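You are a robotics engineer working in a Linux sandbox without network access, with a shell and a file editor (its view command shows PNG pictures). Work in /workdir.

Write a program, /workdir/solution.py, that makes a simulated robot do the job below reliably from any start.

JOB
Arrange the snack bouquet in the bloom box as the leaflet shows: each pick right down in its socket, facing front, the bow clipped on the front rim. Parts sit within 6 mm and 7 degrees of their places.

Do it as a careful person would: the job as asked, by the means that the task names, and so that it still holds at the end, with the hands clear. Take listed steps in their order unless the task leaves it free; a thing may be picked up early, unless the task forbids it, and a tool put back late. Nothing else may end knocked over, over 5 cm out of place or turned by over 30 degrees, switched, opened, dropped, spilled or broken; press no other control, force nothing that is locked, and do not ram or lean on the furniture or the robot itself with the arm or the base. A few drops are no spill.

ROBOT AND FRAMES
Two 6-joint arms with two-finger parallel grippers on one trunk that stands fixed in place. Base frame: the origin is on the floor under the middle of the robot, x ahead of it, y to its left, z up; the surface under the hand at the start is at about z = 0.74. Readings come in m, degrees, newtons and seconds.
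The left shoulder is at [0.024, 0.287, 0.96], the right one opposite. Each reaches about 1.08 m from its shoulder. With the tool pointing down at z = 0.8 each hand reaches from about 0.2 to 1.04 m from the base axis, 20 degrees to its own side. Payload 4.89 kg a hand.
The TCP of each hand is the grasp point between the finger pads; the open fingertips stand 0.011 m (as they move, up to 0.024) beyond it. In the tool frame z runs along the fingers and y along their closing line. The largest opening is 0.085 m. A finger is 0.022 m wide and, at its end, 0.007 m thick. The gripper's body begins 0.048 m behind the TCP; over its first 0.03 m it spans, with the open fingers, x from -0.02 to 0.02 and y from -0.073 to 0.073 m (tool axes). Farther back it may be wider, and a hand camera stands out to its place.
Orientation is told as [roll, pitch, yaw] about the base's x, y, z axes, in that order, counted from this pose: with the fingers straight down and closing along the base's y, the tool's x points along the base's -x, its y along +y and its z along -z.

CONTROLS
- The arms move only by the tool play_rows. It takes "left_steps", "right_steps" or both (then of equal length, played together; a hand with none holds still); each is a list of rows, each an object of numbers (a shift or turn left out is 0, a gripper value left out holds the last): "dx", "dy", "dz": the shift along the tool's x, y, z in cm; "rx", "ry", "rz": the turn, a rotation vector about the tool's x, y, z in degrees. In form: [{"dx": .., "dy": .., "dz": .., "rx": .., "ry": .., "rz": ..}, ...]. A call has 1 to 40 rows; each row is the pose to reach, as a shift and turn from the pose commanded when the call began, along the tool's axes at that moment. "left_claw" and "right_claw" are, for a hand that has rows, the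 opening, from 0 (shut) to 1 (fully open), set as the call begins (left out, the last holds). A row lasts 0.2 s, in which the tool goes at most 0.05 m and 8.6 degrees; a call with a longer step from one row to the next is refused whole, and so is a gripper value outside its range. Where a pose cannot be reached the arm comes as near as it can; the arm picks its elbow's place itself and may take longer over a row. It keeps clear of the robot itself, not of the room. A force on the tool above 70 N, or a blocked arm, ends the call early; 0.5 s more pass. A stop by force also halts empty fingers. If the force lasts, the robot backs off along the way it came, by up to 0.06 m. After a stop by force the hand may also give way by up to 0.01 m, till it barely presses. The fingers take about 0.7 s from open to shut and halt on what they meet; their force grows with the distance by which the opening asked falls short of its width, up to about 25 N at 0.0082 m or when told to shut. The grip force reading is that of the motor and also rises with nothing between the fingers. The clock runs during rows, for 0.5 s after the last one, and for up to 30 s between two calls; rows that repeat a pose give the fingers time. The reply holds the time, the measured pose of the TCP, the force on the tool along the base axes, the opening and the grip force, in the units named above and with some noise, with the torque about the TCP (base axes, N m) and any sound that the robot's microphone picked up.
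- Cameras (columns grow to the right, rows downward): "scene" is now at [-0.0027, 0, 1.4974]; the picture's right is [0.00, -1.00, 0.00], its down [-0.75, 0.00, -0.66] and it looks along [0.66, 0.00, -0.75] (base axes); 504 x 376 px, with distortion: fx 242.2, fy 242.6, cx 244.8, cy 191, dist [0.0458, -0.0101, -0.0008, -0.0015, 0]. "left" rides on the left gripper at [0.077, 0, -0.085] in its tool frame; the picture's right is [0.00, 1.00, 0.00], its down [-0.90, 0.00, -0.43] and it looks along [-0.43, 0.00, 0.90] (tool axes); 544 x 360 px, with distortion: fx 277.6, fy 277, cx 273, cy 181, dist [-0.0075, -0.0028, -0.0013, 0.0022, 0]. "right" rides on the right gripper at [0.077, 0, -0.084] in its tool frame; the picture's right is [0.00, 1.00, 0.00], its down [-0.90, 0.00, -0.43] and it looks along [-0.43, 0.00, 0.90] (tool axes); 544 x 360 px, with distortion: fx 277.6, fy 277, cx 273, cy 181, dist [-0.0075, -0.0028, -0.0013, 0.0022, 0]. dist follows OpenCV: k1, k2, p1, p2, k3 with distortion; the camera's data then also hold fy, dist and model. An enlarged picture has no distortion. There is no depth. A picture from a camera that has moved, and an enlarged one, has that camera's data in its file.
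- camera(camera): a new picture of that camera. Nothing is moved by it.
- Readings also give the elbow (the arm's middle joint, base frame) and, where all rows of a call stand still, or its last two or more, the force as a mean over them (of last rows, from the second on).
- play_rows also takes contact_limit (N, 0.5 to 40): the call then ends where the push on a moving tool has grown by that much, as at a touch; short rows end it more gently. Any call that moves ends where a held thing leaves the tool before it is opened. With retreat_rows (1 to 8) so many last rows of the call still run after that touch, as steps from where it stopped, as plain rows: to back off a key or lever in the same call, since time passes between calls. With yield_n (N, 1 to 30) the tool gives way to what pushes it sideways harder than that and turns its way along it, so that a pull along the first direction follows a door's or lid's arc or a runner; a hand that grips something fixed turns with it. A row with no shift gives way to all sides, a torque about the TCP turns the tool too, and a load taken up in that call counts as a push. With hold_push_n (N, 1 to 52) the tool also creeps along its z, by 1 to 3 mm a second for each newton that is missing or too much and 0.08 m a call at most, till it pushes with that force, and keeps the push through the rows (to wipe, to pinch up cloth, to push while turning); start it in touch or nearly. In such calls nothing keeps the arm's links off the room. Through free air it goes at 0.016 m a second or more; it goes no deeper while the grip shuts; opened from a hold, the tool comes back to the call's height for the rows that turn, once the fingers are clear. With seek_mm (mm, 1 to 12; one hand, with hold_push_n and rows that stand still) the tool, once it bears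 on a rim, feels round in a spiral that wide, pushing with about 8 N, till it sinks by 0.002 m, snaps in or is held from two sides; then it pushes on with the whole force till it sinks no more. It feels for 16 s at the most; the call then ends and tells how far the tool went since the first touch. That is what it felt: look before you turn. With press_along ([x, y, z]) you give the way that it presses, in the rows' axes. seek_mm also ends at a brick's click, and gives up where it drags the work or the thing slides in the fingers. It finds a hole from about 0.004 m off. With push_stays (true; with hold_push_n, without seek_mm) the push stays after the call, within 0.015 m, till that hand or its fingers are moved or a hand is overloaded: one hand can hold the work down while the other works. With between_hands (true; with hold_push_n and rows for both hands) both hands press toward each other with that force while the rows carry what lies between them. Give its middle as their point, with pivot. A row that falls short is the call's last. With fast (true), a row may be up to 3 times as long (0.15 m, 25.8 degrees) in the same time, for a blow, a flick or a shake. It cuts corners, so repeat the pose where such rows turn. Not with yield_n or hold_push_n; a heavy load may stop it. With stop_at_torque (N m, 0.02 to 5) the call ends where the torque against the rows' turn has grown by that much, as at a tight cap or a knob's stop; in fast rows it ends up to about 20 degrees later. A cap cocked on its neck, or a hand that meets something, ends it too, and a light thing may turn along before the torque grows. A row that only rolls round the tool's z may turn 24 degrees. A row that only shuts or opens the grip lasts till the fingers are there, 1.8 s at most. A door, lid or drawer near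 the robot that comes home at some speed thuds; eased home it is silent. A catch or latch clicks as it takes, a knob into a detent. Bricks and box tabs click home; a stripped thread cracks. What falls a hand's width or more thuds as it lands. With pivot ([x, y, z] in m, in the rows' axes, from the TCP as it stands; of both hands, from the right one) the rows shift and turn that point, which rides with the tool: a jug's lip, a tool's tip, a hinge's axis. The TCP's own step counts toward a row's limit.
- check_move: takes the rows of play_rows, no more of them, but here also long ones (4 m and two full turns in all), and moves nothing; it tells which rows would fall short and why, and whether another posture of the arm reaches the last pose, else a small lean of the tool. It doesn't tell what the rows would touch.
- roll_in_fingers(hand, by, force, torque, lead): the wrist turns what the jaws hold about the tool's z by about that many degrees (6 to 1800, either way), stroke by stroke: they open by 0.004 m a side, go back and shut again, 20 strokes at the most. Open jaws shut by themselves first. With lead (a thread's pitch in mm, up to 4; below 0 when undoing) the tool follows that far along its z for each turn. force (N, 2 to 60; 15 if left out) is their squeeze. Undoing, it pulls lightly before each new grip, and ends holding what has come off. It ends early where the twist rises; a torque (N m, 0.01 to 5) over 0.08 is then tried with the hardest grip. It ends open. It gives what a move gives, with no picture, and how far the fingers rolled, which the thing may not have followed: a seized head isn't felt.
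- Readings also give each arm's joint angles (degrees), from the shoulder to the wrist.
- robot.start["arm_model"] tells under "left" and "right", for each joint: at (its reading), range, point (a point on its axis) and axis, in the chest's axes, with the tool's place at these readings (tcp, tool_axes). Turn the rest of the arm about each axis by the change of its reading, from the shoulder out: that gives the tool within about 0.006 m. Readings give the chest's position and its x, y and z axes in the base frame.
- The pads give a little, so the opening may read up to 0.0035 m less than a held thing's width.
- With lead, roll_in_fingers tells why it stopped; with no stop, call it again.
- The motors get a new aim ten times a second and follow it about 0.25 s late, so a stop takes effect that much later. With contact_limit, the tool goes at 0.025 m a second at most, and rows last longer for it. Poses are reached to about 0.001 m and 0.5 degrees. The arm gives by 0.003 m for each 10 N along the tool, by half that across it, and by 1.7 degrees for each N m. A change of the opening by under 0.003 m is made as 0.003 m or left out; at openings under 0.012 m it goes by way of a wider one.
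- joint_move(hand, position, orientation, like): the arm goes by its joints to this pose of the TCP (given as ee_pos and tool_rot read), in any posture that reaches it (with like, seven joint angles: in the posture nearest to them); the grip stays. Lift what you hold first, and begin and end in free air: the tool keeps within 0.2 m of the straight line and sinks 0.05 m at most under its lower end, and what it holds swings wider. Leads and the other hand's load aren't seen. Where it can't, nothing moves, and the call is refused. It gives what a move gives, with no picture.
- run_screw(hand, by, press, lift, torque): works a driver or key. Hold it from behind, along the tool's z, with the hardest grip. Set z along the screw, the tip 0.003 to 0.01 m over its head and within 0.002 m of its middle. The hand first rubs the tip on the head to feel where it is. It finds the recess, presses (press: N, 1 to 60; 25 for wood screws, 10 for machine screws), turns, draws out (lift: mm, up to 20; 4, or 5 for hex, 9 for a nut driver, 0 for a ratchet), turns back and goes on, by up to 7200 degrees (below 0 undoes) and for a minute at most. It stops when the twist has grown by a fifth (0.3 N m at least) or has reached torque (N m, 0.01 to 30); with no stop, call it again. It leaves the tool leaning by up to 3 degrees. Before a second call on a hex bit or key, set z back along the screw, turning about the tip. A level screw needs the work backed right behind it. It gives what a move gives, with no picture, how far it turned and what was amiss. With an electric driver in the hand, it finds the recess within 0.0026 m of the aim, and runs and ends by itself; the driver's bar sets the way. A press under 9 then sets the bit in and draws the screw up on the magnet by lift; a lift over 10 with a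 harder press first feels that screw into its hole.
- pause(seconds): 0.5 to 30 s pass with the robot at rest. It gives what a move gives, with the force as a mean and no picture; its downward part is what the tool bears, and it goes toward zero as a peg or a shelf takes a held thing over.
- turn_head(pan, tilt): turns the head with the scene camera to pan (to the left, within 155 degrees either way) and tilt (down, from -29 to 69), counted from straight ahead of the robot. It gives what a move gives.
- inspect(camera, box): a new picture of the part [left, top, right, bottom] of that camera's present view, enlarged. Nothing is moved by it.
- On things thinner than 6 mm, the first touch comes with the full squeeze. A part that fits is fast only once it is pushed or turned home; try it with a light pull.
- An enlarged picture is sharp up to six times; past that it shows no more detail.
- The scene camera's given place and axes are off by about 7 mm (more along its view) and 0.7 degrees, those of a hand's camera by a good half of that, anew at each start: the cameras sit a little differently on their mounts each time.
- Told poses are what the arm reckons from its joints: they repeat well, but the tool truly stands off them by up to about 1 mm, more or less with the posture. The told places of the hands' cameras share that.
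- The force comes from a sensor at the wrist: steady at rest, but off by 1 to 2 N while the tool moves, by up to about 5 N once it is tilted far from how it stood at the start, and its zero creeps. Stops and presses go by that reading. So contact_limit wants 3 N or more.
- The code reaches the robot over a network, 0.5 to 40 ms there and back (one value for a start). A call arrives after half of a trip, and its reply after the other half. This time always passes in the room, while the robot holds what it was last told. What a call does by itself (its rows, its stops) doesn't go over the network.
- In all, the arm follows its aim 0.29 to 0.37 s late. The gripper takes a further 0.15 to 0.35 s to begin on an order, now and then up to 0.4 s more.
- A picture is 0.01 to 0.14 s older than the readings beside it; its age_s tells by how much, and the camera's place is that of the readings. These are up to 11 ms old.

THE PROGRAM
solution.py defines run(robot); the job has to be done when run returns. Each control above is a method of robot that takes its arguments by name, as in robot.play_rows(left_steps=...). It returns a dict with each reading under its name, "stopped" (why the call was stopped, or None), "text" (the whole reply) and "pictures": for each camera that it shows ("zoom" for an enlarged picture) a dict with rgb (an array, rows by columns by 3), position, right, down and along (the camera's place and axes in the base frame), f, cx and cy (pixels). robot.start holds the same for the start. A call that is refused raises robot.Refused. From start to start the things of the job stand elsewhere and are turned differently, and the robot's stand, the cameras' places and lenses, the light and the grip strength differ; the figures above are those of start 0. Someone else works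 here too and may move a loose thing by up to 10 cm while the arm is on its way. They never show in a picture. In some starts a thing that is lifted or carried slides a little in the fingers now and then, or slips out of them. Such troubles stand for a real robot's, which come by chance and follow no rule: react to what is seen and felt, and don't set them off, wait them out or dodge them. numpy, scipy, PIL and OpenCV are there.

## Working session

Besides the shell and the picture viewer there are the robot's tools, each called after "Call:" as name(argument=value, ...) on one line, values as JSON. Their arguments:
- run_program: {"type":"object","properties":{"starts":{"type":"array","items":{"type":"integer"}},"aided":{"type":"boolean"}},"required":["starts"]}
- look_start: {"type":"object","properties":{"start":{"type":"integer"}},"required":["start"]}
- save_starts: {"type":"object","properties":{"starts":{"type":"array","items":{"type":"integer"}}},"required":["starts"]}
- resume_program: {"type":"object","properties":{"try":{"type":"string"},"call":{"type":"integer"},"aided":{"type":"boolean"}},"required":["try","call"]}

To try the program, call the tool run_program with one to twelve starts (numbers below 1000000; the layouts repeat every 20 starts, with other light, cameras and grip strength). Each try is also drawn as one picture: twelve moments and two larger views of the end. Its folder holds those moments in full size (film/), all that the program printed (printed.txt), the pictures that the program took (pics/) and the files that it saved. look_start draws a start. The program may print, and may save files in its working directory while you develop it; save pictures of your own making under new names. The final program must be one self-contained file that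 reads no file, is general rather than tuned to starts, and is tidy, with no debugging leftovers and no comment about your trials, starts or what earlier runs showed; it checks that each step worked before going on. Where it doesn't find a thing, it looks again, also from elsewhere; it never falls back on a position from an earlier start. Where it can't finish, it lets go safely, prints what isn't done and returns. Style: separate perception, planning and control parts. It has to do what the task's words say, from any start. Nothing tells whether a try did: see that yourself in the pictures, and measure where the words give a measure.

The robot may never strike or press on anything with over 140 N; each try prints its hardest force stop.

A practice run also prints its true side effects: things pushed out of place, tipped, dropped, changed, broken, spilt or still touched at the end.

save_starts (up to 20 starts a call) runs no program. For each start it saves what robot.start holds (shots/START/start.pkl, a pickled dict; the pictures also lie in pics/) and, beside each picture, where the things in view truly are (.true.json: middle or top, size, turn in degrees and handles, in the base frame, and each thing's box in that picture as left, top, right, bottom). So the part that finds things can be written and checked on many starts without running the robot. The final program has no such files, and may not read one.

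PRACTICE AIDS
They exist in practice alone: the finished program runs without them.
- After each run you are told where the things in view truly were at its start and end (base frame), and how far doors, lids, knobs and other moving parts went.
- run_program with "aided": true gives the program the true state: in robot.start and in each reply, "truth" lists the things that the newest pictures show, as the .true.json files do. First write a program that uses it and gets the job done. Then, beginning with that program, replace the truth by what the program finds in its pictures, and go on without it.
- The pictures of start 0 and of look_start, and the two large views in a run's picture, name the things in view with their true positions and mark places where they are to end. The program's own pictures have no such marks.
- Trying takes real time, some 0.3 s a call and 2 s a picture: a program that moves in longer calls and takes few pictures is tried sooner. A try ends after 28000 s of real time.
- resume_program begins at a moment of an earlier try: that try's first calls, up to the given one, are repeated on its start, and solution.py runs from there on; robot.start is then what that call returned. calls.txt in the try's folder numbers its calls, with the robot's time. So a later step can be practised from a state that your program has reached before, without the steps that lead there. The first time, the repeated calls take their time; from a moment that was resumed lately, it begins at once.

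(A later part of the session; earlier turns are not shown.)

```bash
cd /workdir && ls && wc -l src/*.py && ls runs | tail -30 && mkdir -p dev/src_run041 && cp src/*.py dev/src_run041/ && cp solution.py dev/solution_run041.py && cat runs/041_start133/printed.txt && cat runs/041_start142/printed.txt
```

```text
build.sh
dev
m0.png
m1.png
pics
runs
shots
solution.py
src
start0
tab.py
v.png
v2.png
   171 src/10_geometry.py
   266 src/20_models.py
   456 src/30_perception.py
   500 src/40_planning.py
   830 src/50_control.py
  2223 total
035_start118
035_start119
036_start120
036_start121
036_start122
036_start123
036_start124
036_start125
036_start126
036_start127
036_start128
036_start129
036_start130
036_start131
037_start128
038_start128
039_start128
040_start128
041_start132
041_start133
041_start134
041_start135
041_start136
041_start137
041_start138
041_start139
041_start140
041_start141
041_start142
041_start143
Trouble: the flower rack is not where it was.
Trouble: the flower rack is not where it was.
Trouble: the flower rack is not where it was.
Trouble: the flower rack is not where it was.
Trouble: the flower rack is not where it was.
Trouble: the flower rack is not where it was.
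Trouble: the flower rack is not where it was.
Trouble: the flower rack is not where it was.
Trouble: the flower rack is not where it was.
Not done: in step 1, one pink daisy is not in its place.
Not done: in step 1, one white daisy is not in its place.
Not done: in step 1, one white daisy is not in its place.
Not done: in step 1, one pink daisy is not in its place.
Not done: in step 2, one owl is not in its place.
Not done: in step 2, one greeting is not in its place.
Not done: in step 2, one owl is not in its place.
Not done: in step 3, one wafer is not in its place.
Not done: in step 3, one wafer is not in its place.
Not done: in step 3, one coconut is not in its place.
Not done: in step 3, one coconut is not in its place.
Not done: in step 4, one money is not in its place.
Not done: in step 4, one money is not in its place.
Not done: in step 4, one money is not in its place.
Not done: in step 5, one bow is not in its place.
Trouble: the fingers did not close on the white daisy.
Trouble: the fingers did not close on the pink daisy.
Trouble: the pink daisy did not go into its seat.
Trouble: stopped in row 7 (left hand): the held thing left the tool; the commanded pose is now the measured one.
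Trouble: the fingers did not close on the coconut.
Trouble: the fingers met something on their way to the coconut.
Trouble: the fingers met something on their way to the coconut.
Trouble: the money did not go into its seat.
Trouble: the money did not go into its seat.
Trouble: stopped in row 7 (left hand): the held thing left the tool; the commanded pose is now the measured one.
Trouble: the money did not go into its seat.
Trouble: the money did not go into its seat.
Trouble: the bow sits too much askew in the fingers to be pushed on.
Trouble: the bow sits too much askew in the fingers to be pushed on.
Trouble: the bow did not go home.
Trouble: stopped in row 29 (left hand): the force on the tool passed its limit at 70 N (the readings are from after the stop); the commanded pose is now the measured one.
Trouble: stopped in row 3 (right hand): the held thing left the tool; the commanded pose is now the measured one.
Trouble: stopped in row 4 (right hand): the held thing left the tool; the commanded pose is now the measured one.
```

```bash
cd /workdir && cat src/10_geometry.py src/20_models.py
```

```text
"""Arrange the snack bouquet in the bloom box, in the order that the leaflet gives.

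The file has five parts: geometry, models, perception, planning and control.
Lengths are in metres, angles in degrees and poses are 4 x 4 matrices, unless said otherwise.
"""
import contextlib
import copy
import itertools
from dataclasses import dataclass

import cv2
import numpy as np
from scipy.sparse.csgraph import dijkstra
from scipy.spatial.transform import Rotation

MM = 0.001

# ======================================================================================
# Geometry
# ======================================================================================

CORNERS = np.array(list(itertools.product((-1, 1), repeat=3)), float)


def pose(position=(0, 0, 0), axes=np.eye(3)):
    T = np.eye(4)
    T[:3, :3], T[:3, 3] = axes, position
    return T


def shift(x=0.0, y=0.0, z=0.0):
    return pose((x, y, z))


def twist(v):
    """Pose(s) from a shift and a rotation vector in radians."""
    v = np.asarray(v, float)
    T = np.tile(np.eye(4), v.shape[:-1] + (1, 1))
    T[..., :3, :3] = Rotation.from_rotvec(v[..., 3:].reshape(-1, 3)).as_matrix().reshape(v.shape[:-1] + (3, 3))
    T[..., :3, 3] = v[..., :3]
    return T


def turn(axis, angle):
    """Pose(s) turned about the x, y or z axis."""
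    return twist(np.multiply.outer(np.radians(angle), np.eye(6)[3 + "xyz".index(axis)]))


def untwist(T):
    return np.concatenate([T[..., :3, 3], Rotation.from_matrix(T[..., :3, :3]).as_rotvec()], -1)


def inv(T):
    return np.linalg.inv(T)


def apply(T, points):
    return np.asarray(points, float) @ np.swapaxes(T[..., :3, :3], -1, -2) + (
        T[:3, 3] if T.ndim == 2 else T[..., None, :3, 3])


def unit(v):
    return v / np.maximum(np.linalg.norm(v, axis=-1, keepdims=True), 1e-12)


def apart(A, B):
    """Distance and angle between two poses."""
    d = untwist(inv(A) @ B)
    return np.linalg.norm(d[..., :3], axis=-1), np.degrees(np.linalg.norm(d[..., 3:], axis=-1))


def between(A, B, step=0.01, angle=3.0, most=39):
    """Poses on the straight way from A (left out) to B."""
    length, swing = apart(A, B)
    n = min(int(np.ceil(max(length / step, swing / angle, 1))), most)
    return A @ twist(untwist(inv(A) @ B) * np.linspace(1 / n, 1, n)[:, None])


class Solids:
    """Cuboids, each with a pose, half sizes and the name of its colour."""

    def __init__(self, poses=(), halves=(), colours=()):
        self.poses = np.asarray(poses, float).reshape(-1, 4, 4)
        self.halves = np.asarray(halves, float).reshape(-1, 3)
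        self.colours = np.asarray(colours, dtype="U8")

    def __len__(self):
        return len(self.halves)

    def __add__(self, other):
        return Solids(np.concatenate([self.poses, other.poses]), np.concatenate([self.halves, other.halves]),
                      np.concatenate([self.colours, other.colours]))

    def __getitem__(self, index):
        return Solids(self.poses[index], self.halves[index], self.colours[index])

    def at(self, T):
        return Solids(T @ self.poses, self.halves, self.colours)

    def only(self, *colours):
        return self[np.isin(self.colours, colours)]

    def grown(self, by):
        return Solids(self.poses, self.halves + by, self.colours)

    def blank(self):
        return Solids(self.poses, self.halves, [""] * len(self))

    def corners(self):
        return apply(self.poses, CORNERS * self.halves[:, None]).reshape(-1, 3)

    def distance(self, points):
        """Distance from each point to the nearest cuboid."""
        nearest = np.full(len(points), np.inf)
        for T, half in zip(self.poses, self.halves):
            beyond = np.maximum(np.abs((points - T[:3, 3]) @ T[:3, :3]) - half, 0)
            nearest = np.minimum(nearest, np.linalg.norm(beyond, axis=1))
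        return nearest

    def hits(self, origin, ends):
        """Where each ray first enters each cuboid, as a share of the way to its end (inf if it misses)."""
        axes = self.poses[:, :3, :3]
        start = np.einsum("ni,nij->nj", origin - self.poses[:, :3, 3], axes)[:, None]
        way = (ends - origin) @ axes
        way[np.abs(way) < 1e-12] = 1e-12
        a, b = (-self.halves[:, None] - start) / way, (self.halves[:, None] - start) / way
        enter, leave = np.minimum(a, b).max(2), np.maximum(a, b).min(2)
        return np.where((enter < leave) & (enter > 0), enter, np.inf)

    def hide(self, origin, points):
        return (self.hits(origin, points) < 1).any(0)


def join(parts):
    return sum(parts, Solids())


def block(x, y, z, colour=""):
    """A cuboid from its spans in millimetres; a single number spans that far to both sides."""
    spans = np.array([sorted(s) if np.ndim(s) else (-s, s) for s in (x, y, z)], float) * MM
    return Solids(pose(spans.mean(1)), (spans[:, 1] - spans[:, 0]) / 2, [colour])


def disc(radius, y, z, colour):
    """An octagon about the y axis, at the height z (millimetres)."""
    return join(block(radius, y, 0.414 * radius, colour).at(shift(z=z * MM) @ turn("y", a))
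                for a in (0, 45, 90, 135))


def gaps(poses, halves, fixed, limit):
    """Least gap, up to limit, from moving cuboids (states x cuboids) to fixed ones, for each state.

    Thick moving cuboids are an arm's links, and count as rounded.
    """
    least = np.full(len(poses), float(limit))
    radius = np.where(halves.min(1) > 0.035, halves.min(1), 0)
    reach = np.einsum("smij,mj->smi", np.abs(poses[..., :3, :3]), halves) + limit
    low, high = poses[..., :3, 3] - reach, poses[..., :3, 3] + reach
    size = np.einsum("nij,nj->ni", np.abs(fixed.poses[:, :3, :3]), fixed.halves)
    fixed_low, fixed_high = fixed.poses[:, :3, 3] - size, fixed.poses[:, :3, 3] + size
    m, n = np.nonzero(((low.min(0)[:, None] < fixed_high) & (high.max(0)[:, None] > fixed_low)).all(2))
    s, k = np.nonzero(((low[:, m] < fixed_high[n]) & (high[:, m] > fixed_low[n])).all(2))
    if len(s):
        A, B = poses[s, m[k]], fixed.poses[n[k]]
        a, b = np.swapaxes(A[:, :3, :3], 1, 2), np.swapaxes(B[:, :3, :3], 1, 2)
        axes = np.concatenate([a, b, unit(np.cross(a[:, :, None], b[:, None]).reshape(-1, 9, 3))], 1)
        spread = (np.abs(axes @ A[:, :3, :3]) @ (halves - radius[:, None])[m[k], :, None] + radius[m[k], None, None]
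                  + np.abs(axes @ B[:, :3, :3]) @ fixed.halves[n[k], :, None])
        gap = (np.abs(axes @ (A - B)[:, :3, 3:]) - spread)[..., 0]
        np.minimum.at(least, s, np.where(axes.any(2), gap, -np.inf).max(1))
    return least


# ======================================================================================
# Models: the things of the job and the robot (their figures are in millimetres)
# ======================================================================================

TABLE = 0.74


def spots(x, y, z):
    return np.array(list(itertools.product(np.atleast_1d(x), np.atleast_1d(y), np.atleast_1d(z))), float) * MM


def ring(x, y, z):
    """Points round a level rectangle."""
    along = np.linspace(-0.8, 0.8, 5)
    return np.concatenate([spots(x * along, (-y, y), z), spots((-x, x), y * along, z)])


def circle(radius, y, z, count=8):
    """Points round the y axis, at the height z."""
    return apply(shift(z=z * MM) @ turn("y", np.arange(count) * 360 / count), spots(radius, y, 0))[:, 0]


def border(x, low, high):
    """Points round an upright card."""
    return np.vstack([spots((-x, x), -2, np.linspace(low, high, 7)[1:-1]), spots((-x / 2, x / 2), -2, (low, high))])


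@dataclass(frozen=True, eq=False)
class Model:
    name: str
    solids: Solids
    pattern: list      # of (colour or colours from the front and the back, whether it is wanted there, points)


@dataclass(frozen=True, eq=False)
class Part(Model):
    head: np.ndarray   # points in the head
    foot: np.ndarray   # points in what goes into the seat
    signs: list        # the entries of a pattern that tell whether the part stands in a seat
    hold: np.ndarray   # the point that comes between the pads
    thickness: float   # in the grip
    opening: float     # of the fingers on their way to it
    give: float        # the share of its width that it keeps in a grip
    way_in: tuple      # poses in the seat's frame: well clear of it, just over it, and halfway in


@dataclass(frozen=True, eq=False)
class Pick(Part):
    """A pick's origin is its tip; z runs to its head and its front looks along -y."""
    colour: str        # of the stick
    bare: float        # length of the stick below the head


def make_pick(name, colour, body, front, marks, bare, stick, hold, thickness, opening, give=1.0):
    """A stick runs on behind the head; against yellow its edges can't be told, so there it is left out."""
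    solids = block(3.5, 1.2, (0, 2), colour) + block(4, 1.5, (2, bare if front == "yellow" else stick), colour) + body
    shaft, both = np.linspace(4, bare - 4, 6), (colour, colour)
    spine = (front, colour), True, spots(0, 0, np.linspace(bare + 7, stick - 6, 8))
    pattern = [(both, True, spots((-1.5, 1.5), 0, shaft)), (both, False, spots((-8, 8), 0, shaft)),
               (both, False, spots((-2, 2), 0, (-5, -8, -11))), spine] + marks
    signs = [(both, True, spots(0, 0, np.linspace(31, bare - 3, 6))), spine]
    return Pick(name, solids, pattern, marks[0][2], spots(0, 0, np.linspace(0, bare, 8)), signs,
                np.array([0, *hold]) * MM, thickness * MM, opening * MM, give,
                (shift(z=0.05), shift(z=0.037), shift(z=0.014)), colour, bare * MM)


def make_daisy(name, petals):
    marks = [((petals, petals), True, circle(13, -8, 70, 12)[np.arange(12) != 3]),
             (("edge", "edge"), True, circle(16, -9, 70)),
             (("pollen", "stem"), True, spots((-1, 1), -7, 70)), ((petals, "stem"), True, spots((-6, 6), -4, 70))]
    return make_pick(name, "stem", disc(21, (-14.5, -1.5), 70, ""), petals, marks, 49, 73, (-4, 73), 7, 30, 0.5)


def make_card(name, body, front, inside, outline, *figures):
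    return make_pick(name, "stick", body, front,
                     [((front, "plain"), True, inside), (("edge", "edge"), True, outline)], *figures)


def make_packet(name, half, low, high, colours, *figures):
    marks = [(colours, True, spots(np.array([-0.75, 0.75]) * half, -6, np.linspace(low + 6, high - 6, 7))),
             (("edge", "edge"), True, border(half - 1, low, high) - (0, 4 * MM, 0))]
    return make_pick(name, "stick", block(half, (-12.5, -1.5), (low, high)), colours[0], marks, low, *figures)


PINK_DAISY, WHITE_DAISY = make_daisy("pink daisy", "petal"), make_daisy("white daisy", "plain")
OWL = make_card("owl", block(17.5, (-2.5, -1.5), (50, 144)), "ink",
                spots((-5, 7), -2, (57, 64, 71, 79, 86, 98, 104, 110, 137)),
                border(14.5, 50, 142), 50, 113, (-2, 133), 1, 24)
GREETING = make_card("greeting", disc(29.5, (-2.5, -1.5), 103, ""), "blue", spots((-16, 16), -2, (90, 103, 116)),
                     circle(28.5, -2, 103, 14), 73, 115, (-0.5, 117), 4, 22)
MONEY = make_card("money", block(32.5, (-2.5, -1.5), (84, 236)), "note", spots((-20, 20), -2, (100, 140, 180, 220)),
                  border(32.5, 84, 236), 84, 198, (-2, 217), 1, 32)
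COCONUT = make_packet("coconut", 19, 57, 162, ("wrapper", "wrapper"), 128, (-5.5, 137), 14, 28)
WAFER = make_packet("wafer", 32, 68, 185, ("yellow", "yellow"), 148, (-7, 172), 11, 28)


def make_bow():
    """The bow's origin lies in its clip's slot, where the rim ends up."""
    loops = [(shift(z=-17 * MM) @ turn("y", side * angle), length)
             for angle, length in ((27, 18), (72, 28), (108, 26)) for side in (-1, 1)]
    solids = (block(9, (-3.5, -1.8), (-26, 0), "clip") + block(9, (1.8, 3.7), (-16, 0), "clip")
              + block(9, (-3.5, 3.7), (0, 2.2), "clip")
              + join(block(5, (-14, -5.3), (0, length)).at(T) for T, length in loops))
    ends, beyond = (np.vstack([apply(T, spots((-3, 3), -10, length + more)) for T, length in loops])
                    for more in (-2.5, 4))
    pattern = [("clip", True, ends), ("clip", True, spots((-8, 8), 2.7, (-15, 1.2))),
               ("clip", True, spots((-8, 8), -2.6, (-25, 1.2))), ("clip", False, beyond[4:]),
               ("clip", False, np.vstack([spots((-7, 7), 8, 6), spots((-20, 20), -9, 3), spots(0, -9, -31)])),
               (("edge", "clip"), True, circle(5, -15, -17)),
               (("yellow", "edge"), False, spots((-4, 4), 3.7, (-10, -5)))]
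    head = spots((-20, -8, 0, 8, 20), -10, (-17, -11))
    return Part("bow", solids, pattern, head, spots((-8, 8), (-2, 3), (-16, -8, 0)), [("clip", True, head)],
                np.array([0, -5.5, -19]) * MM, 55 * MM, 72 * MM, 1.0,
                (shift(0, -0.02, 0.021), shift(0, 0.0007, 0.02), shift(0, 0.0007, 0.004)))


BOW = make_bow()


def socket_at(x, row, lean):
    return shift(x * MM, (26 * row - 39) * MM, 37.7 * MM) @ turn("y", np.sign(x) * lean)


# The leaflet's steps: which part goes where in the box, whose front looks along -y.
RIM = shift(0, -54.5 * MM, 68 * MM)
LEAFLET = [
    [(PINK_DAISY, socket_at(-58, 0, 20)), (WHITE_DAISY, socket_at(-20, 0, 6)),
     (WHITE_DAISY, socket_at(20, 0, 6)), (PINK_DAISY, socket_at(58, 0, 20))],
    [(OWL, socket_at(-45, 1, 16)), (GREETING, socket_at(0, 1, 0)), (OWL, socket_at(45, 1, 16))],
    [(WAFER, socket_at(-24, 2, 9)), (WAFER, socket_at(24, 2, 9)),
     (COCONUT, socket_at(-66, 2, 24)), (COCONUT, socket_at(66, 2, 24))],
    [(MONEY, socket_at(-46, 3, 18)), (MONEY, socket_at(0, 3, 0)), (MONEY, socket_at(46, 3, 18))],
    [(BOW, RIM)],
]
SOCKETS = [seat for step in LEAFLET[:-1] for _, seat in step]
BOX = Model(
    "bloom box",
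    join(block(95, (53 * s, 56 * s), (36, 68), "box") + block((92 * s, 95 * s), 53, (36, 68), "box") for s in (-1, 1))
    + block(95, 56, (1, 35.9), "box") + block(95.3, 56.3, (0, 9)) + block(92, 53, (35, 36))
    + join(block(6.35, 3.7, (-4, 27.8), "socket").at(seat) for seat in SOCKETS),
    [("box", True, ring(93.5, 54.5, 60)), ("box", False, ring(70, 35, 66)), ("box", False, ring(112, 73, 0)),
     ("holder", True, np.concatenate([apply(seat, spots(0, 0, (16, 24))) for seat in SOCKETS]))])


def make_rack(name, columns):
    """A rack, and what stands in it from front to back in its left and right column."""
    places = [(kind, shift(x * MM, (60 * row - 90) * MM, (60.5 if kind is BOW else 16) * MM))
              for x, column in zip((-48, 48), columns) for row, kind in enumerate(column)]
    sockets = [seat for kind, seat in places if kind is not BOW]
    solids = block(84.2, 111.3, (0, 14), "wood") + join(block(6.3, 3.7, (-3, 18.5), "holder").at(s) for s in sockets)
    solids += join(block(15, 1.5, (-44, 0)).at(seat) for kind, seat in places if kind is BOW)
    pattern = [("wood", True, np.concatenate([ring(75, 102, 14), spots((-20, 20), (-60, 0, 60), 14)])),
               ("wood", False, ring(97, 124, 7)),
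               ("wood", False, np.concatenate([apply(seat, spots(0, 0, (4, 14))) for seat in sockets]))]
    return Model(name, solids, pattern), places


RACKS = [make_rack("flower rack", [(BOW, WHITE_DAISY, PINK_DAISY, OWL), (PINK_DAISY, WHITE_DAISY, GREETING, OWL)]),
         make_rack("snack rack", [(COCONUT, WAFER, MONEY, MONEY), (COCONUT, WAFER, MONEY)])]

FULL_GAP = 0.085
NUMB = 5 * MM  # the margin round the wrist, its camera and the links, whose touches are not felt
DOWN = turn("y", 180)
CAMERA = shift(0.0775, 0, -0.085) @ turn("y", -25.6) @ turn("z", 90)


def fingertip(gap):
    """How far the fingertips stand beyond the TCP."""
    return (np.sqrt(57.15 ** 2 - (gap / MM / 2 - 5) ** 2) - 32) * MM


def link(start, end, width, thickness):
    """A bar between two points of the tool's y-z plane."""
    dy, dz = np.subtract(end, start)
    bar = block(width, thickness, (0, np.hypot(dy, dz) + thickness))
    return bar.at(shift(0, start[0] * MM, start[1] * MM) @ turn("x", np.degrees(np.arctan2(-dy, dz))))


def gripper(gap):
    pad, tip = gap / MM / 2, fingertip(gap) / MM
    knuckle = np.interp(pad, (0, 15, 42.5), (56, 61, 65)), np.interp(pad, (0, 15, 42.5), (-62, -69, -85))
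    finger = (block(11, (pad, pad + 7), (tip - 8, tip)) + block(11, (pad, pad + 11), (tip - 22, tip - 8))
              + block(12, (pad, pad + 15), (tip - 48, tip - 22)) + link(knuckle, (pad + 22, tip - 46), 14, 7)
              + link((12.7, -77), (pad + 7.7, tip - 46), 19.5, 6) + link((31, -88), knuckle, 14, 8))
    numb = (block(42, 42, (-304, -76)) + block((-55, -30), 18, (-121, -84))
            + block((66, 100), 15, (-116, -82)) + block((37, 70), 8, (-130, -100)))
    return finger + finger.at(turn("z", 180)) + block(20, 44, (-101, -48)) + numb.grown(NUMB)


def jaws(gap):
    """The space between the pads."""
    return block(9, gap / MM / 2, fingertip(gap) / MM - np.array([35, 1]))


class Arm:
    """The kinematics of one arm."""
    UPPER, LOWER, INSET, WRIST, HAND = 0.425, 0.392, 0.134, 0.1, 0.242
    LOW, HIGH = np.array([-120, -45, 14, -50, 20, -171]), np.array([120, 105, 156, 215, 147, 171])

    def __init__(self, side):
        self.sign = 1 if side == "left" else -1
        self.base = shift(0.06, 0.42 * self.sign, 0.96)
        inward = -self.sign
        self.links = (block(62, (70 * inward, 205 * inward), (-62, 487))
                      + block(42, (-35 * inward, 49 * inward), (-50, 434))
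                      + block(42, (-56 * inward, 168 * inward), 42) + block((-52, 152), 42, 42)).grown(NUMB)

    def frames(self, q):
        """Poses of the four links and of the tool."""
        q, g = np.moveaxis(q, -1, 0), self.sign
        upper = self.base @ turn("z", -g * q[0]) @ turn("y", q[1])
        lower = upper @ shift(z=self.UPPER) @ turn("y", q[2])
        first = lower @ shift(z=self.LOWER) @ turn("y", -q[3])
        second = first @ shift(y=-g * self.INSET)
        tool = second @ shift(self.WRIST) @ turn("x", g * (q[4] - 90)) @ turn("z", g * q[5]) @ DOWN @ shift(z=self.HAND)
        return np.stack([upper, lower, first, second, tool], -3)

    def tool(self, q):
        return self.frames(q)[..., -1, :, :]

    def joints(self, T):
        """Joint angles for tool poses, elbow up; nan where they are out of reach."""
        g, x, z = self.sign, T[..., :3, 0], T[..., :3, 2]
        wrist = T[..., :3, 3] - self.HAND * z - self.base[:3, 3]
        with np.errstate(invalid="ignore"):
            heading = (np.arctan2(wrist[..., 1], wrist[..., 0])
                       + g * np.arcsin(self.INSET / np.hypot(wrist[..., 0], wrist[..., 1])))
            c, s = np.cos(heading), np.sin(heading)
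            pitch = np.arctan2(-z[..., 0] * c - z[..., 1] * s, -z[..., 2])
            w = np.stack([np.cos(pitch) * c, np.cos(pitch) * s, -np.sin(pitch)], -1)
            wrist = wrist - self.WRIST * w
            u, v = wrist[..., 0] * c + wrist[..., 1] * s, wrist[..., 2]
            stretch = (u * u + v * v - self.UPPER ** 2 - self.LOWER ** 2) / (2 * self.UPPER * self.LOWER)
            elbow = np.arccos(stretch - np.clip(stretch - 1, 0, 0.05))
            shoulder = (np.arctan2(u, v)
                        - np.arctan2(self.LOWER * np.sin(elbow), self.UPPER + self.LOWER * np.cos(elbow)))
            sway = np.arccos(g * (z[..., 0] * s - z[..., 1] * c))
            roll = np.arctan2(g * (x * np.cross(z, w)).sum(-1), -(x * w).sum(-1))
        return np.degrees(np.stack([-g * heading, shoulder, elbow, shoulder + elbow - pitch, sway, roll], -1))

    def allows(self, q):
        return ((q >= self.LOW) & (q <= self.HIGH)).all(-1)


class Thing:
    """A model at its place: on the table, or riding on a carrier (a rack, the box or a hand)."""

    def __init__(self, model, local, carrier=None):
        self.model, self.local, self.carrier = model, local, carrier
        self.misses = 0       # how often the fingers have missed it, or it has missed its seat
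        self.pinched = False  # it is held in a way that does not take it to its seat
        self.home = False     # it has been pushed right down in its seat
        self.checked = False  # and has been seen there afterwards
        self.doubted = False  # it may have been moved

    @property
    def pose(self):
        return self.local if self.carrier is None else self.carrier.pose @ self.local

    def solids(self):
        return self.model.solids.at(self.pose)

    def pass_to(self, carrier):
        self.local, self.carrier = self.pose if carrier is None else inv(carrier.pose) @ self.pose, carrier
```

```bash
cd /workdir && cat src/30_perception.py
```

```text
# ======================================================================================
# Perception
# ======================================================================================

# Each colour is one or more ranges: middle hue, its spread, least and most saturation, least and most brightness.
COLOURS = {
    "socket": [(203, 36, 0.16, 9, 0, 9)],
    "holder": [(228, 50, 0.16, 9, 0, 9)],
    "stem": [(248, 22, 0.3, 9, 0, 9)],
    "yellow": [(272, 12, 0.6, 9, 0, 9)],
    "pollen": [(280, 18, 0.3, 9, 0.2, 9)],
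    "stick": [(287, 10, 0.25, 1.1, 0.15, 9)],
    "wood": [(306, 15, 0.22, 1.0, 0.1, 9)],
    "box": [(12, 34, 0.11, 0.6, 0.1, 9)],
    "petal": [(27, 24, 0.35, 9, 0.1, 9)],
    "note": [(35, 45, 0.07, 0.6, 0.2, 9)],
    "clip": [(56, 20, 0.4, 9, 0, 9)],
    "blue": [(147, 30, 0.25, 9, 0.1, 9)],
    "wrapper": [(60, 45, 0.055, 9, 0.15, 9), (200, 40, 0.07, 0.4, 0.4, 9)],
    "plain": [(0, 999, 0, 0.16, 0.35, 9)],
    "ink": [(0, 999, 0, 0.3, 0, 0.55), (115, 50, 0.15, 9, 0, 9)],
}
LEVEL = np.array([1, 1, 0, 0, 0, 1.0])
RANDOM = np.random.default_rng(0)


def spread_of(distance, angle):
    return np.concatenate([np.broadcast_to(distance, 3), np.radians(np.broadcast_to(angle, 3))])


def ramp(value, zero, one):
    return np.clip((value - zero) / (one - zero + 1e-9), 0, 1)


def sample(image, pixels):
    """The image at pixels (rows x columns x 2), and 0 outside it."""
    return np.concatenate([cv2.remap(image, part.astype(np.float32), None, cv2.INTER_LINEAR)
                           for part in np.array_split(pixels, 1 + len(pixels) // 30000)])


def white_of(rgb):
    """The colour that the brighter grey parts of a picture have, or None."""
    pixels = cv2.blur(rgb, (3, 3))[::3, ::3].reshape(-1, 3) + 8.0
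    grey = pixels[(np.abs(np.log(pixels / pixels[:, 1:2])).max(1) < 0.22) & (pixels[:, 1] > 70) & (pixels.max(1) < 258)]
    if len(grey) < 0.1 * len(pixels):
        return None
    return np.median(grey[grey[:, 1] >= np.percentile(grey[:, 1], 40)], 0)


class Camera:
    """What is learnt about a camera: how it sits on its mount, and its colour cast."""

    def __init__(self):
        self.mount, self.casts = np.eye(4), []

    def balanced(self, rgb):
        white = white_of(rgb)
        if white is not None:
            self.casts.append(white / white[1])
        cast = np.median(self.casts, 0) if self.casts else np.ones(3)
        return ((rgb + 8.0) / cast / (190 if white is None else white[1])).astype(np.float32)


class View:
    """An undistorted picture, with the camera's pose and the solids that may stand in its way."""

    def __init__(self, picture, camera, known, slack=0.4 * MM):
        axes = Rotation.from_matrix(np.column_stack([picture[k] for k in ("right", "down", "along")])).as_matrix()
        self.told, self.camera, self.known, self.slack = pose(picture["position"], axes), camera, known, slack
        self.f, self.centre = picture["f"], np.array([picture["cx"], picture["cy"]])
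        self.image = cv2.GaussianBlur(camera.balanced(picture["rgb"]), (0, 0), 0.8)
        red, blue = (np.log(self.image[..., k] / self.image[..., 1]) for k in (0, 2))
        self.hue, self.saturation = np.degrees(np.arctan2(blue, red)), np.hypot(red, blue)
        self.maps = {}
        self.free = self.outside(known)

    @property
    def pose(self):
        return self.told @ self.camera.mount

    def pixels(self, local):
        """Where points of the camera's frame show."""
        return np.clip(self.f * local[..., :2] / np.maximum(local[..., 2:], 1e-4) + self.centre, -9e3, 9e3)

    def project(self, points):
        return self.pixels(apply(inv(self.pose), points))

    def outside(self, solids):
        """A map that is 1 where none of the solids shows."""
        free = np.ones(self.hue.shape, np.float32)
        for corners in apply(inv(self.pose) @ solids.poses, CORNERS * solids.halves[:, None]):
            if corners[:, 2].min() > 0.004:
                cv2.fillConvexPoly(free, cv2.convexHull(np.round(self.pixels(corners)).astype(np.int32)), 0)
        return free

    def masked(self, solids):
        """This view, with the parts left out where the solids show."""
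        view = copy.copy(self)
        view.free, view.maps = self.free * self.outside(solids), {}
        return view

    def colour(self, name):
        """A map from 0 to 1 of a colour, or of the nearness of an edge."""
        if name == "edge" and name not in self.maps:
            smooth = cv2.GaussianBlur(np.log(self.image), (0, 0), 0.8)
            steep = np.hypot(*np.gradient(smooth, axis=(0, 1))).max(2)
            self.maps[name] = cv2.dilate(ramp(steep, 0.012, 0.024), np.ones((3, 3)))
        if name not in self.maps:
            brightness = self.image.max(2)
            self.maps[name] = np.max([
                ramp(np.abs((self.hue - hue + 180) % 360 - 180), spread, 0.55 * spread)
                * ramp(self.saturation, 0.8 * least - 1e-3, 1.2 * least)
                * ramp(self.saturation, 1.15 * most, 0.85 * most)
                * ramp(brightness, 0.8 * dark, 1.2 * dark) * ramp(brightness, 1.2 * bright, 0.8 * bright)
                for hue, spread, least, most, dark, bright in COLOURS[name]], 0)
        return self.maps[name].astype(np.float32, copy=False)

    def evidence(self, name, blur):
        """Two channels, blurred by so many pixels: the colour where the view is free, and where it is free."""
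        key = name, int(np.ceil(blur))
        if key not in self.maps:
            self.maps[key] = cv2.GaussianBlur(np.dstack([self.colour(name) * self.free, self.free]), (0, 0), key[1])
        return self.maps[key]


def sides(colours, T):
    """The colours of a pattern's entry, each with how far a camera that has the model at T can see it."""
    if isinstance(colours, str):
        return [(colours, np.ones(T.shape[:-2]))]
    front = (T[..., :3, 1] * unit(T[..., :3, 3])).sum(-1)
    return [(name, ramp(sign * front, 0.1, 0.3)) for name, sign in zip(colours, (1, -1))]


def likeness(views, pattern, poses, blur):
    """From 0 to 1, how well the pictures show the pattern at each of the poses."""
    if len(poses) > 20000:
        return np.concatenate([likeness(views, pattern, part, blur)
                               for part in np.array_split(poses, 1 + len(poses) // 20000)])
    cameras = [(inv(view.pose) @ poses).astype(np.float32) for view in views]
    score = np.ones(len(poses))
    for colours, wanted, points in pattern:
        total = 0
        for view, T in zip(views, cameras):
            pixels, width = view.pixels(apply(T, points)), blur * view.f / max(np.median(T[:, 2, 3]), 0.1)
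            for name, weight in sides(colours, T):
                total = total + weight * sample(view.evidence(name, width), pixels).sum(1).T
        found, seen = total
        doubt = 0.1 * len(points) * len(views)
        score *= 0.03 + 0.97 * ((found if wanted else seen - found) + (0.1 if wanted else 0.7) * doubt) / (seen + doubt)
        if wanted:
            lowest = poses[:, 2, 3] + (poses[:, 2, :3] @ points.T).min(1)
            score *= 0.1 + 0.9 * ramp(lowest + blur, TABLE - 0.008, TABLE - 0.002)
    return score


def likeliest(views, pattern, poses, blur, count):
    return poses[np.argsort(-likeness(views, pattern, poses, blur))[:count]]


def search(views, pattern, guesses, spread, keep=24):
    """The best pose and its likeness: the best guesses are shaken, by less and less."""
    blur = spread[0] / 2
    best, middle = likeliest(views, pattern, guesses, blur, keep), pose(pattern[0][2].mean(0))
    for scale in (1, 0.8, 0.6, 0.4, 0.25, 0.15):
        steps = RANDOM.normal(size=(len(best), 2400 // len(best), 6)) * spread * scale
        steps[:, 0] = 0
        tries = best[:, None] @ middle @ twist(steps) @ inv(middle)
        scores = likeness(views, pattern, tries.reshape(-1, 4, 4), blur * scale).reshape(tries.shape[:2])
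        order = np.argsort(-scores.max(1))[:max(3, 2 * len(best) // 3)]
        best = tries[order, scores.argmax(1)[order]]
    return best[0], scores.max()


def edge_points(solids, step):
    """Points on the coloured cuboids' edges: place, direction, the normals of both faces, and the cuboid."""
    rows = []
    for index in np.flatnonzero(solids.colours != ""):
        T, half = solids.poses[index], solids.halves[index]
        for a, sign_b, sign_c in itertools.product(range(3), (-1, 1), (-1, 1)):
            b, c, n = (a + 1) % 3, (a + 2) % 3, int(np.clip(2 * half[a] / step, 1, 30))
            along, one, other = T[:3, a], sign_b * T[:3, b], sign_c * T[:3, c]
            rows += [(T[:3, 3] + half[b] * one + half[c] * other + t * half[a] * along, along, one, other, index)
                     for t in (2 * np.arange(n) + 1) / n - 1]
    return [np.array(column) for column in zip(*rows)]


def outline(solids, edges, others, eye):
    """Those edge points that part their colour from another one, with the directions across the edge."""
    points, along, one, other, index = edges
    rays = points - eye
    turning = ((one * rays).sum(1) < 0) != ((other * rays).sum(1) < 0)
    across = unit(np.cross(along, rays))
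    across *= np.sign((across * (one + other)).sum(1, keepdims=True))
    points, across, index = points[turning], across[turning], index[turning]
    inner, outer = solids.hits(eye, points - 0.1 * MM * across), solids.hits(eye, points + 1.2 * MM * across)
    ours = (inner.argmin(0) == index) & ((solids.colours[outer.argmin(0)] != solids.colours[index])
                                         | np.isinf(outer.min(0)))
    points, across, index = points[ours], across[ours], index[ours]
    seen = ~others.hide(eye, points)
    return points[seen], across[seen], solids.colours[index[seen]]


def match_edges(view, local, across, colours, reach):
    """For outline points in the camera's frame: the edge's normal and its offset in pixels (nan if there is none)."""
    pixels = view.pixels(local)
    normals = unit(view.pixels(local + 1e-4 * across) - pixels)
    span = int(np.ceil(2 * reach)) + 8
    t = np.arange(-span, span + 1) / 2
    lines = pixels[:, None] + normals[:, None] * t[:, None]
    colour = np.zeros(lines.shape[:2])
    for name in set(colours):
        colour[colours == name] = sample(view.colour(name), lines[colours == name])
    profile = sample(view.image, lines)
    slope = np.linalg.norm(profile[:, 2:] - profile[:, :-2], axis=2)
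    before, here, after = slope[:, 6:-8], slope[:, 7:-7], slope[:, 8:-6]
    n = here.shape[1]
    contrast = np.max([colour[:, k:k + n] for k in (3, 5)], 0) - np.mean([colour[:, k:k + n] for k in (14, 16)], 0)
    peak = (here >= before) & (here > after) & (contrast > 0.3) & (here > 0.008)
    score = peak * contrast * np.sqrt(here) * np.exp(-0.7 * (t[8:-8] / reach) ** 2)
    at = np.arange(len(local)), score.argmax(1)
    offset = t[8:-8][at[1]] + 0.25 * (before - after)[at] / np.minimum((before + after - 2 * here)[at], -1e-9)
    return normals, np.where(score[at] > 0, offset, np.nan)


@dataclass
class Fit:
    pose: np.ndarray
    mount: np.ndarray    # correction of the camera's mount
    share: float         # of the visible outline that the pictures bear out
    visible: int         # points of that outline


def fit(views, solids, guess, spread, reach, mount_spread=np.zeros(6), step=3 * MM):
    """Lay the solids' outline on the pictures' edges, looking for them within reach of the guess."""
    edges = edge_points(solids, step)
    sigma = np.concatenate([spread, mount_spread, np.repeat([view.slack for view in views], 3)])
    state = np.zeros(len(sigma))
    for width in np.geomspace(reach, 0.6 * MM, 7):
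        T, normal, gradient = guess @ twist(sigma[:6] * state[:6]), np.eye(len(sigma)), -state
        visible = count = 0
        for k, view in enumerate(views):
            own = slice(12 + 3 * k, 15 + 3 * k)
            camera = inv(T) @ view.pose @ twist(sigma[6:12] * state[6:12]) @ pose(sigma[own] * state[own])
            points, across, colours = outline(solids, edges, view.known.at(inv(T)), camera[:3, 3])
            local = apply(inv(camera), points)
            pixels = view.pixels(local)
            inside = ((pixels > 6) & (pixels < np.array(view.hue.shape[::-1]) - 7)).all(1)
            if not inside.any():
                continue
            points, local, colours = points[inside], local[inside], colours[inside]
            window = np.clip(width * view.f / np.median(local[:, 2]), 1.5, 40)
            normals, offset = match_edges(view, local, across[inside] @ camera[:3, :3], colours, 1.5 * window)
            pull = np.column_stack([normals, -(normals * local[:, :2]).sum(1) / local[:, 2]]) * view.f / local[:, 2:]
            turned = pull @ camera[:3, :3].T
            J = np.zeros((len(points), len(sigma)))
            J[:, :12], J[:, own] = np.hstack([turned, np.cross(points, turned), -pull, -np.cross(local, pull)]), -pull
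            J *= sigma
            weight = np.nan_to_num(1 / (1 + (offset / window) ** 2) ** 2) / max(1.0, window / 3) ** 2
            normal += J.T @ (weight[:, None] * J)
            gradient = gradient + J.T @ (weight * np.nan_to_num(offset))
            visible, count = visible + len(points), count + int((np.abs(offset) < window).sum())
        state = state + np.linalg.solve(normal, gradient)
    return Fit(guess @ twist(sigma[:6] * state[:6]), twist(sigma[6:12] * state[6:12]), count / max(visible, 1), visible)


def on_table(xs, ys, heights=(0,)):
    return np.array(list(itertools.product(xs, ys, TABLE + np.asarray(heights))))


def around(place, radius, step, heights=(0,)):
    offsets = np.arange(-radius, radius + step / 2, step)
    return on_table(place[0] + offsets, place[1] + offsets, heights)


def placed(points, turns=np.eye(4)[None]):
    """Each of the poses in turns, shifted to each of the points."""
    T = np.repeat(turns[None], len(points), 0)
    T[..., :3, 3] += points[:, None]
    return T.reshape(-1, 4, 4)


def likely_points(views, pattern, points, blur, count):
    """The points at which a pattern that does not depend on the turn suits best."""
    return likeliest(views, pattern, placed(points), blur, count)[:, :3, 3]


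def find_stand(views, model, load, places, headings=range(0, 360, 6)):
    """The pose and likeness of the box or a rack, with the given load, near one of the places."""
    plain_to_see = {BOW: "clip", WAFER: "yellow"}
    pattern = model.pattern + [(plain_to_see[part.model], True, apply(part.local, part.model.head)) for part in load
                               if part.model in plain_to_see][:2]
    name, _, points = model.pattern[0]
    patch = apply(turn("z", np.arange(0, 360, 30)), spots((45, 70), 0, points[:, 2].mean() / MM)).reshape(-1, 3)
    guesses = placed(likely_points(views, [(name, True, patch)], places, 0.015, 1500), turn("z", headings))
    return search(views, pattern, guesses, spread_of(0.007, 4) * LEVEL, keep=40)


def find_bow(views, place, radius):
    """The pose and likeness of the bow near the place, whichever way up it lies."""
    blob = [("clip", True, spots((-4, 4), (-4, 4), (-3, 3))), ("clip", False, ring(36, 36, 0))]
    points = likely_points(views, blob, around(place, radius, 0.004, np.arange(0.01, 0.13, 0.006)), 0.005, 40)
    turns = (turn("z", np.arange(0, 360, 15))[:, None] @ turn("y", np.arange(-60, 91, 30))).reshape(-1, 1, 4, 4)
    found = [search(views, BOW.pattern,
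                    placed(points, (turns @ turn("x", tilts) @ shift(0, 0.007, 0.015)).reshape(-1, 4, 4)),
                    spread_of(0.002, 8), keep=48) for tilts in np.arange(-170, 180, 20).reshape(2, -1)]
    return max(found, key=lambda each: each[1])


def find_on_post(view, guess):
    """The pose of the bow on its post, along which it may have slid."""
    return likeliest([view], BOW.pattern[:5], guess @ placed(spots(np.arange(-18, 18.1, 0.5), 0, 0)), 0.8 * MM, 1)[0]


def find_on_rim(views, seat):
    """The pose and likeness of the bow hanging on the box's rim near its seat, however high or askew."""
    offsets = placed(spots(np.arange(-45, 46, 3), (0, 4, 8), np.arange(0, 19, 3)), turn("y", np.arange(-45, 46, 9)))
    return search(views, BOW.pattern, seat @ offsets, spread_of(0.002, (4, 6, 3)))


def find_loose(views, kind, place, radius):
    """The pose and likeness of a pick that lies, leans or stands near the place: first its stick, then its head."""
    thin = [(kind.colour, True, spots(0, 0, 0)), (kind.colour, False, ring(10, 10, 0)[::2])]
    points = likely_points(views, thin, around(place, radius, 0.003, np.arange(0.002, 0.15, 0.005)), 0.002, 1200)
    turns = turn("z", np.arange(0, 360, 8))[:, None] @ turn("x", np.arange(0, 136, 15)) @ shift(z=-0.6 * kind.bare)
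    sticks = placed(points, turns.reshape(-1, 4, 4))
    sticks = sticks[apply(sticks, [(0, 0, 0), (0, 0, kind.hold[2])])[..., 2].min(1) > TABLE - 0.008]
    sticks = likeliest(views, [(kind.colour, True, kind.foot[2:-1])], sticks, 0.002, 30000)
    sticks = likeliest(views, kind.pattern[:3], sticks, 0.002, 3000)
    guesses = (sticks[:, None] @ turn("z", np.arange(0, 360, 45))).reshape(-1, 4, 4)
    return search(views, kind.pattern, guesses, spread_of(0.003, (4, 3, 10)), keep=48)


def find_standing(views, kind, sockets, screen):
    """The pose of a pick that stands in one of the sockets, right down or not; None if it doesn't show."""
    poses = (sockets[:, None] @ placed(spots(0, 0, np.arange(0, 17, 2)))).reshape(-1, 4, 4)
    best = likeliest(views, kind.signs + kind.pattern[4:], poses, 0.002, 1)[0]
    return best if presence(views, Thing(kind, best), screen) > 0.7 else None


def find_held(views, part, tool, gap):
    """The pose of a part in the fingers, where it may have slid between the pads; None if it doesn't show."""
    kind, pads = part.model, tool @ shift(z=fingertip(gap) - 0.012)
    guesses = squared(part, pads, gap) if part.pinched else part.pose[None]
    solids, pattern = squeezed(kind, tool[:3, 1] @ guesses[0, :3, :3], gap)
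    pattern = pattern if part.pinched or kind is BOW else pattern[:3]
    slides = RANDOM.normal(size=(6000, 6)) * spread_of((0.009, 0.002, 0.009), (3, 12, 3)) * RANDOM.random((6000, 1))
    guesses = ((pads @ twist(slides) @ inv(pads))[:, None] @ guesses).reshape(-1, 4, 4)
    searched, score = search(views, pattern, guesses, spread_of(0.002, (2, 2, 0)))

    def best_fit(starts, reach):
        fits = [fit(views, solids, start, spread_of(0.003, (4, 4, 1)), reach, step=MM) for start in starts]
        return max(fits, key=lambda found: (found.visible * found.share ** 2
                                            * likeness(views, pattern, found.pose[None], MM)[0]))

    if part.pinched:
        found = best_fit([searched], 0.003)
        return part.pose if score < 0.002 else found.pose if found.share > 0.55 else searched
    found = best_fit([searched, part.pose, shift(z=-0.005) @ part.pose], 0.003)
    found = best_fit(found.pose @ placed(spots(0, 0, (0, -4, 4, -8, 8))), 0.0015)
    return found.pose if found.share > 0.4 else None


def squared(pick, pads, gap):
    """The poses that a pinched pick may have turned to.

    The pads set it square, and on the stick their gap tells which way.
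    """
    local = inv(pick.pose) @ pads
    by_faces = gap < 0.0057 * pick.model.give if local[2, 3] < pick.model.bare else abs(local[1, 1]) > 0.7
    turns = turn("z", np.degrees(np.arctan2(local[1, 1], local[0, 1])) + 90 * by_faces + np.array([0, 180]))
    return pick.pose @ turns[turns[:, 0, 0] > -0.5]


def squeezed(kind, closing, gap):
    """A part's solids and pattern in a grip that closes along one of its axes."""
    scale = np.where((np.abs(closing) == np.abs(closing).max()) & (0.003 < gap < 0.01), kind.give, 1)
    poses = kind.solids.poses.copy()
    poses[:, :3, 3] *= scale
    return (Solids(poses, kind.solids.halves * scale, kind.solids.colours),
            [(colours, wanted, points * scale) for colours, wanted, points in kind.pattern])


def signs_of(part):
    return apply(part.pose, np.vstack([points for _, _, points in part.model.signs]))


def presence(views, part, screen):
    """How much of what should show of a part does show, from 0 to 1. What can't be seen counts in its favour."""
    leans = turn("y", np.arange(-4, 5))[:, None] @ turn("x", np.arange(-3, 4, 1.5))
    poses = part.pose @ leans.reshape(-1, 4, 4)
    found, seen = np.full(len(poses), 2.0), 2.0
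    for view, (colours, _, points) in itertools.product(views, part.model.signs):
        pixels = view.project(apply(part.pose, points))
        clear = ((pixels > 0) & (pixels < view.hue.shape[::-1])).all(1)
        clear &= ~(view.known + screen).hide(view.pose[:3, 3], apply(part.pose, points))
        for name, weight in sides(colours, inv(view.pose) @ part.pose):
            if name != "plain":
                found += weight * sample(view.colour(name), view.project(apply(poses, points))) @ clear
                seen += weight * clear.sum()
    return found.max() / seen


def surface_points(views):
    """Points of whatever has a texture, in the first view's frame, from pictures taken a little apart."""
    def detail(view):
        grey = np.log(view.image.mean(2))
        return grey - cv2.GaussianBlur(grey, (0, 0), 3)

    def lens(view):
        return np.array([[view.f, 0, view.centre[0]], [0, view.f, view.centre[1]], [0, 0, 1]])

    first, details = views[0], [detail(view) for view in views]
    nearness = np.linspace(1 / 1.1, 1 / 0.22, 110)
    costs = np.zeros((len(nearness),) + first.hue.shape, np.float32)
    for view, image in zip(views[1:], details[1:]):
        T = inv(view.pose) @ first.pose
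        for cost, w in zip(costs, nearness):
            H = lens(view) @ (T[:3, :3] + np.outer(T[:3, 3], (0, 0, w))) @ inv(lens(first))
            seen = cv2.warpPerspective(image, H, image.shape[::-1], flags=cv2.INTER_LINEAR | cv2.WARP_INVERSE_MAP)
            cost += cv2.blur((seen - details[0]) ** 2, (9, 9)) / (len(views) - 1)
    best, least, energy = costs.argmin(0), costs.min(0), cv2.blur(details[0] ** 2, (9, 9))
    costs[np.abs(np.arange(len(nearness))[:, None, None] - best) < 6] = np.inf
    sure = ((least < 0.3 * energy) & (costs.min(0) > 2.5 * least) & (best > 0) & (details[0] ** 2 > 0.5 * energy)
            & (energy > 0.02 ** 2) & (cv2.erode(first.free, np.ones((15, 15))) > 0))
    rows, columns = np.nonzero(sure)
    return np.column_stack([columns, rows, np.ones(len(rows))]) @ inv(lens(first)).T / nearness[best[sure], None]


def columns_under(points, cell=0.02):
    """Upright cuboids from the table up to the points, where enough of these lie together."""
    cells, index = np.unique(np.floor(points[:, :2] / cell), axis=0, return_inverse=True)
    columns = []
    for k in range(len(cells)):
        members = points[index.ravel() == k]
        if len(members) >= 10:
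            low, high = np.percentile(members[:, :2], (5, 95), axis=0)
            top = np.sort(members[:, 2])[-6]
            columns.append(Solids(shift(*(low + high) / 2, (TABLE + top) / 2),
                                  (*(high - low) / 2, (top - TABLE) / 2), [""]))
    return join(columns).grown(0.004)


def bare_places(view, stands):
    """Places on the table near the robot that are bare and far from its edges, the best first."""
    def rings(*radii):
        return apply(turn("z", np.arange(0, 360, 15)), spots(radii, 0, 0)).reshape(-1, 3)

    points, wide = on_table(np.arange(0.3, 0.7, 0.035), np.arange(-0.28, 0.29, 0.035)), rings(100, 130, 160, 190)
    points = points[stands.distance(points) > 0.06]
    score = (likeness([view], [("plain", True, rings(20, 45, 70)), ("edge", False, rings(20, 45, 70))],
                      placed(points), 0.005)
             * likeness([view.masked(stands.grown(0.01))], [("plain", True, wide), ("edge", False, wide)],
                        placed(points), 0.005))
    return points[np.argsort(0.3 * np.linalg.norm(points[:, :2] - (0.42, 0), axis=1) - score)[:16]]
```

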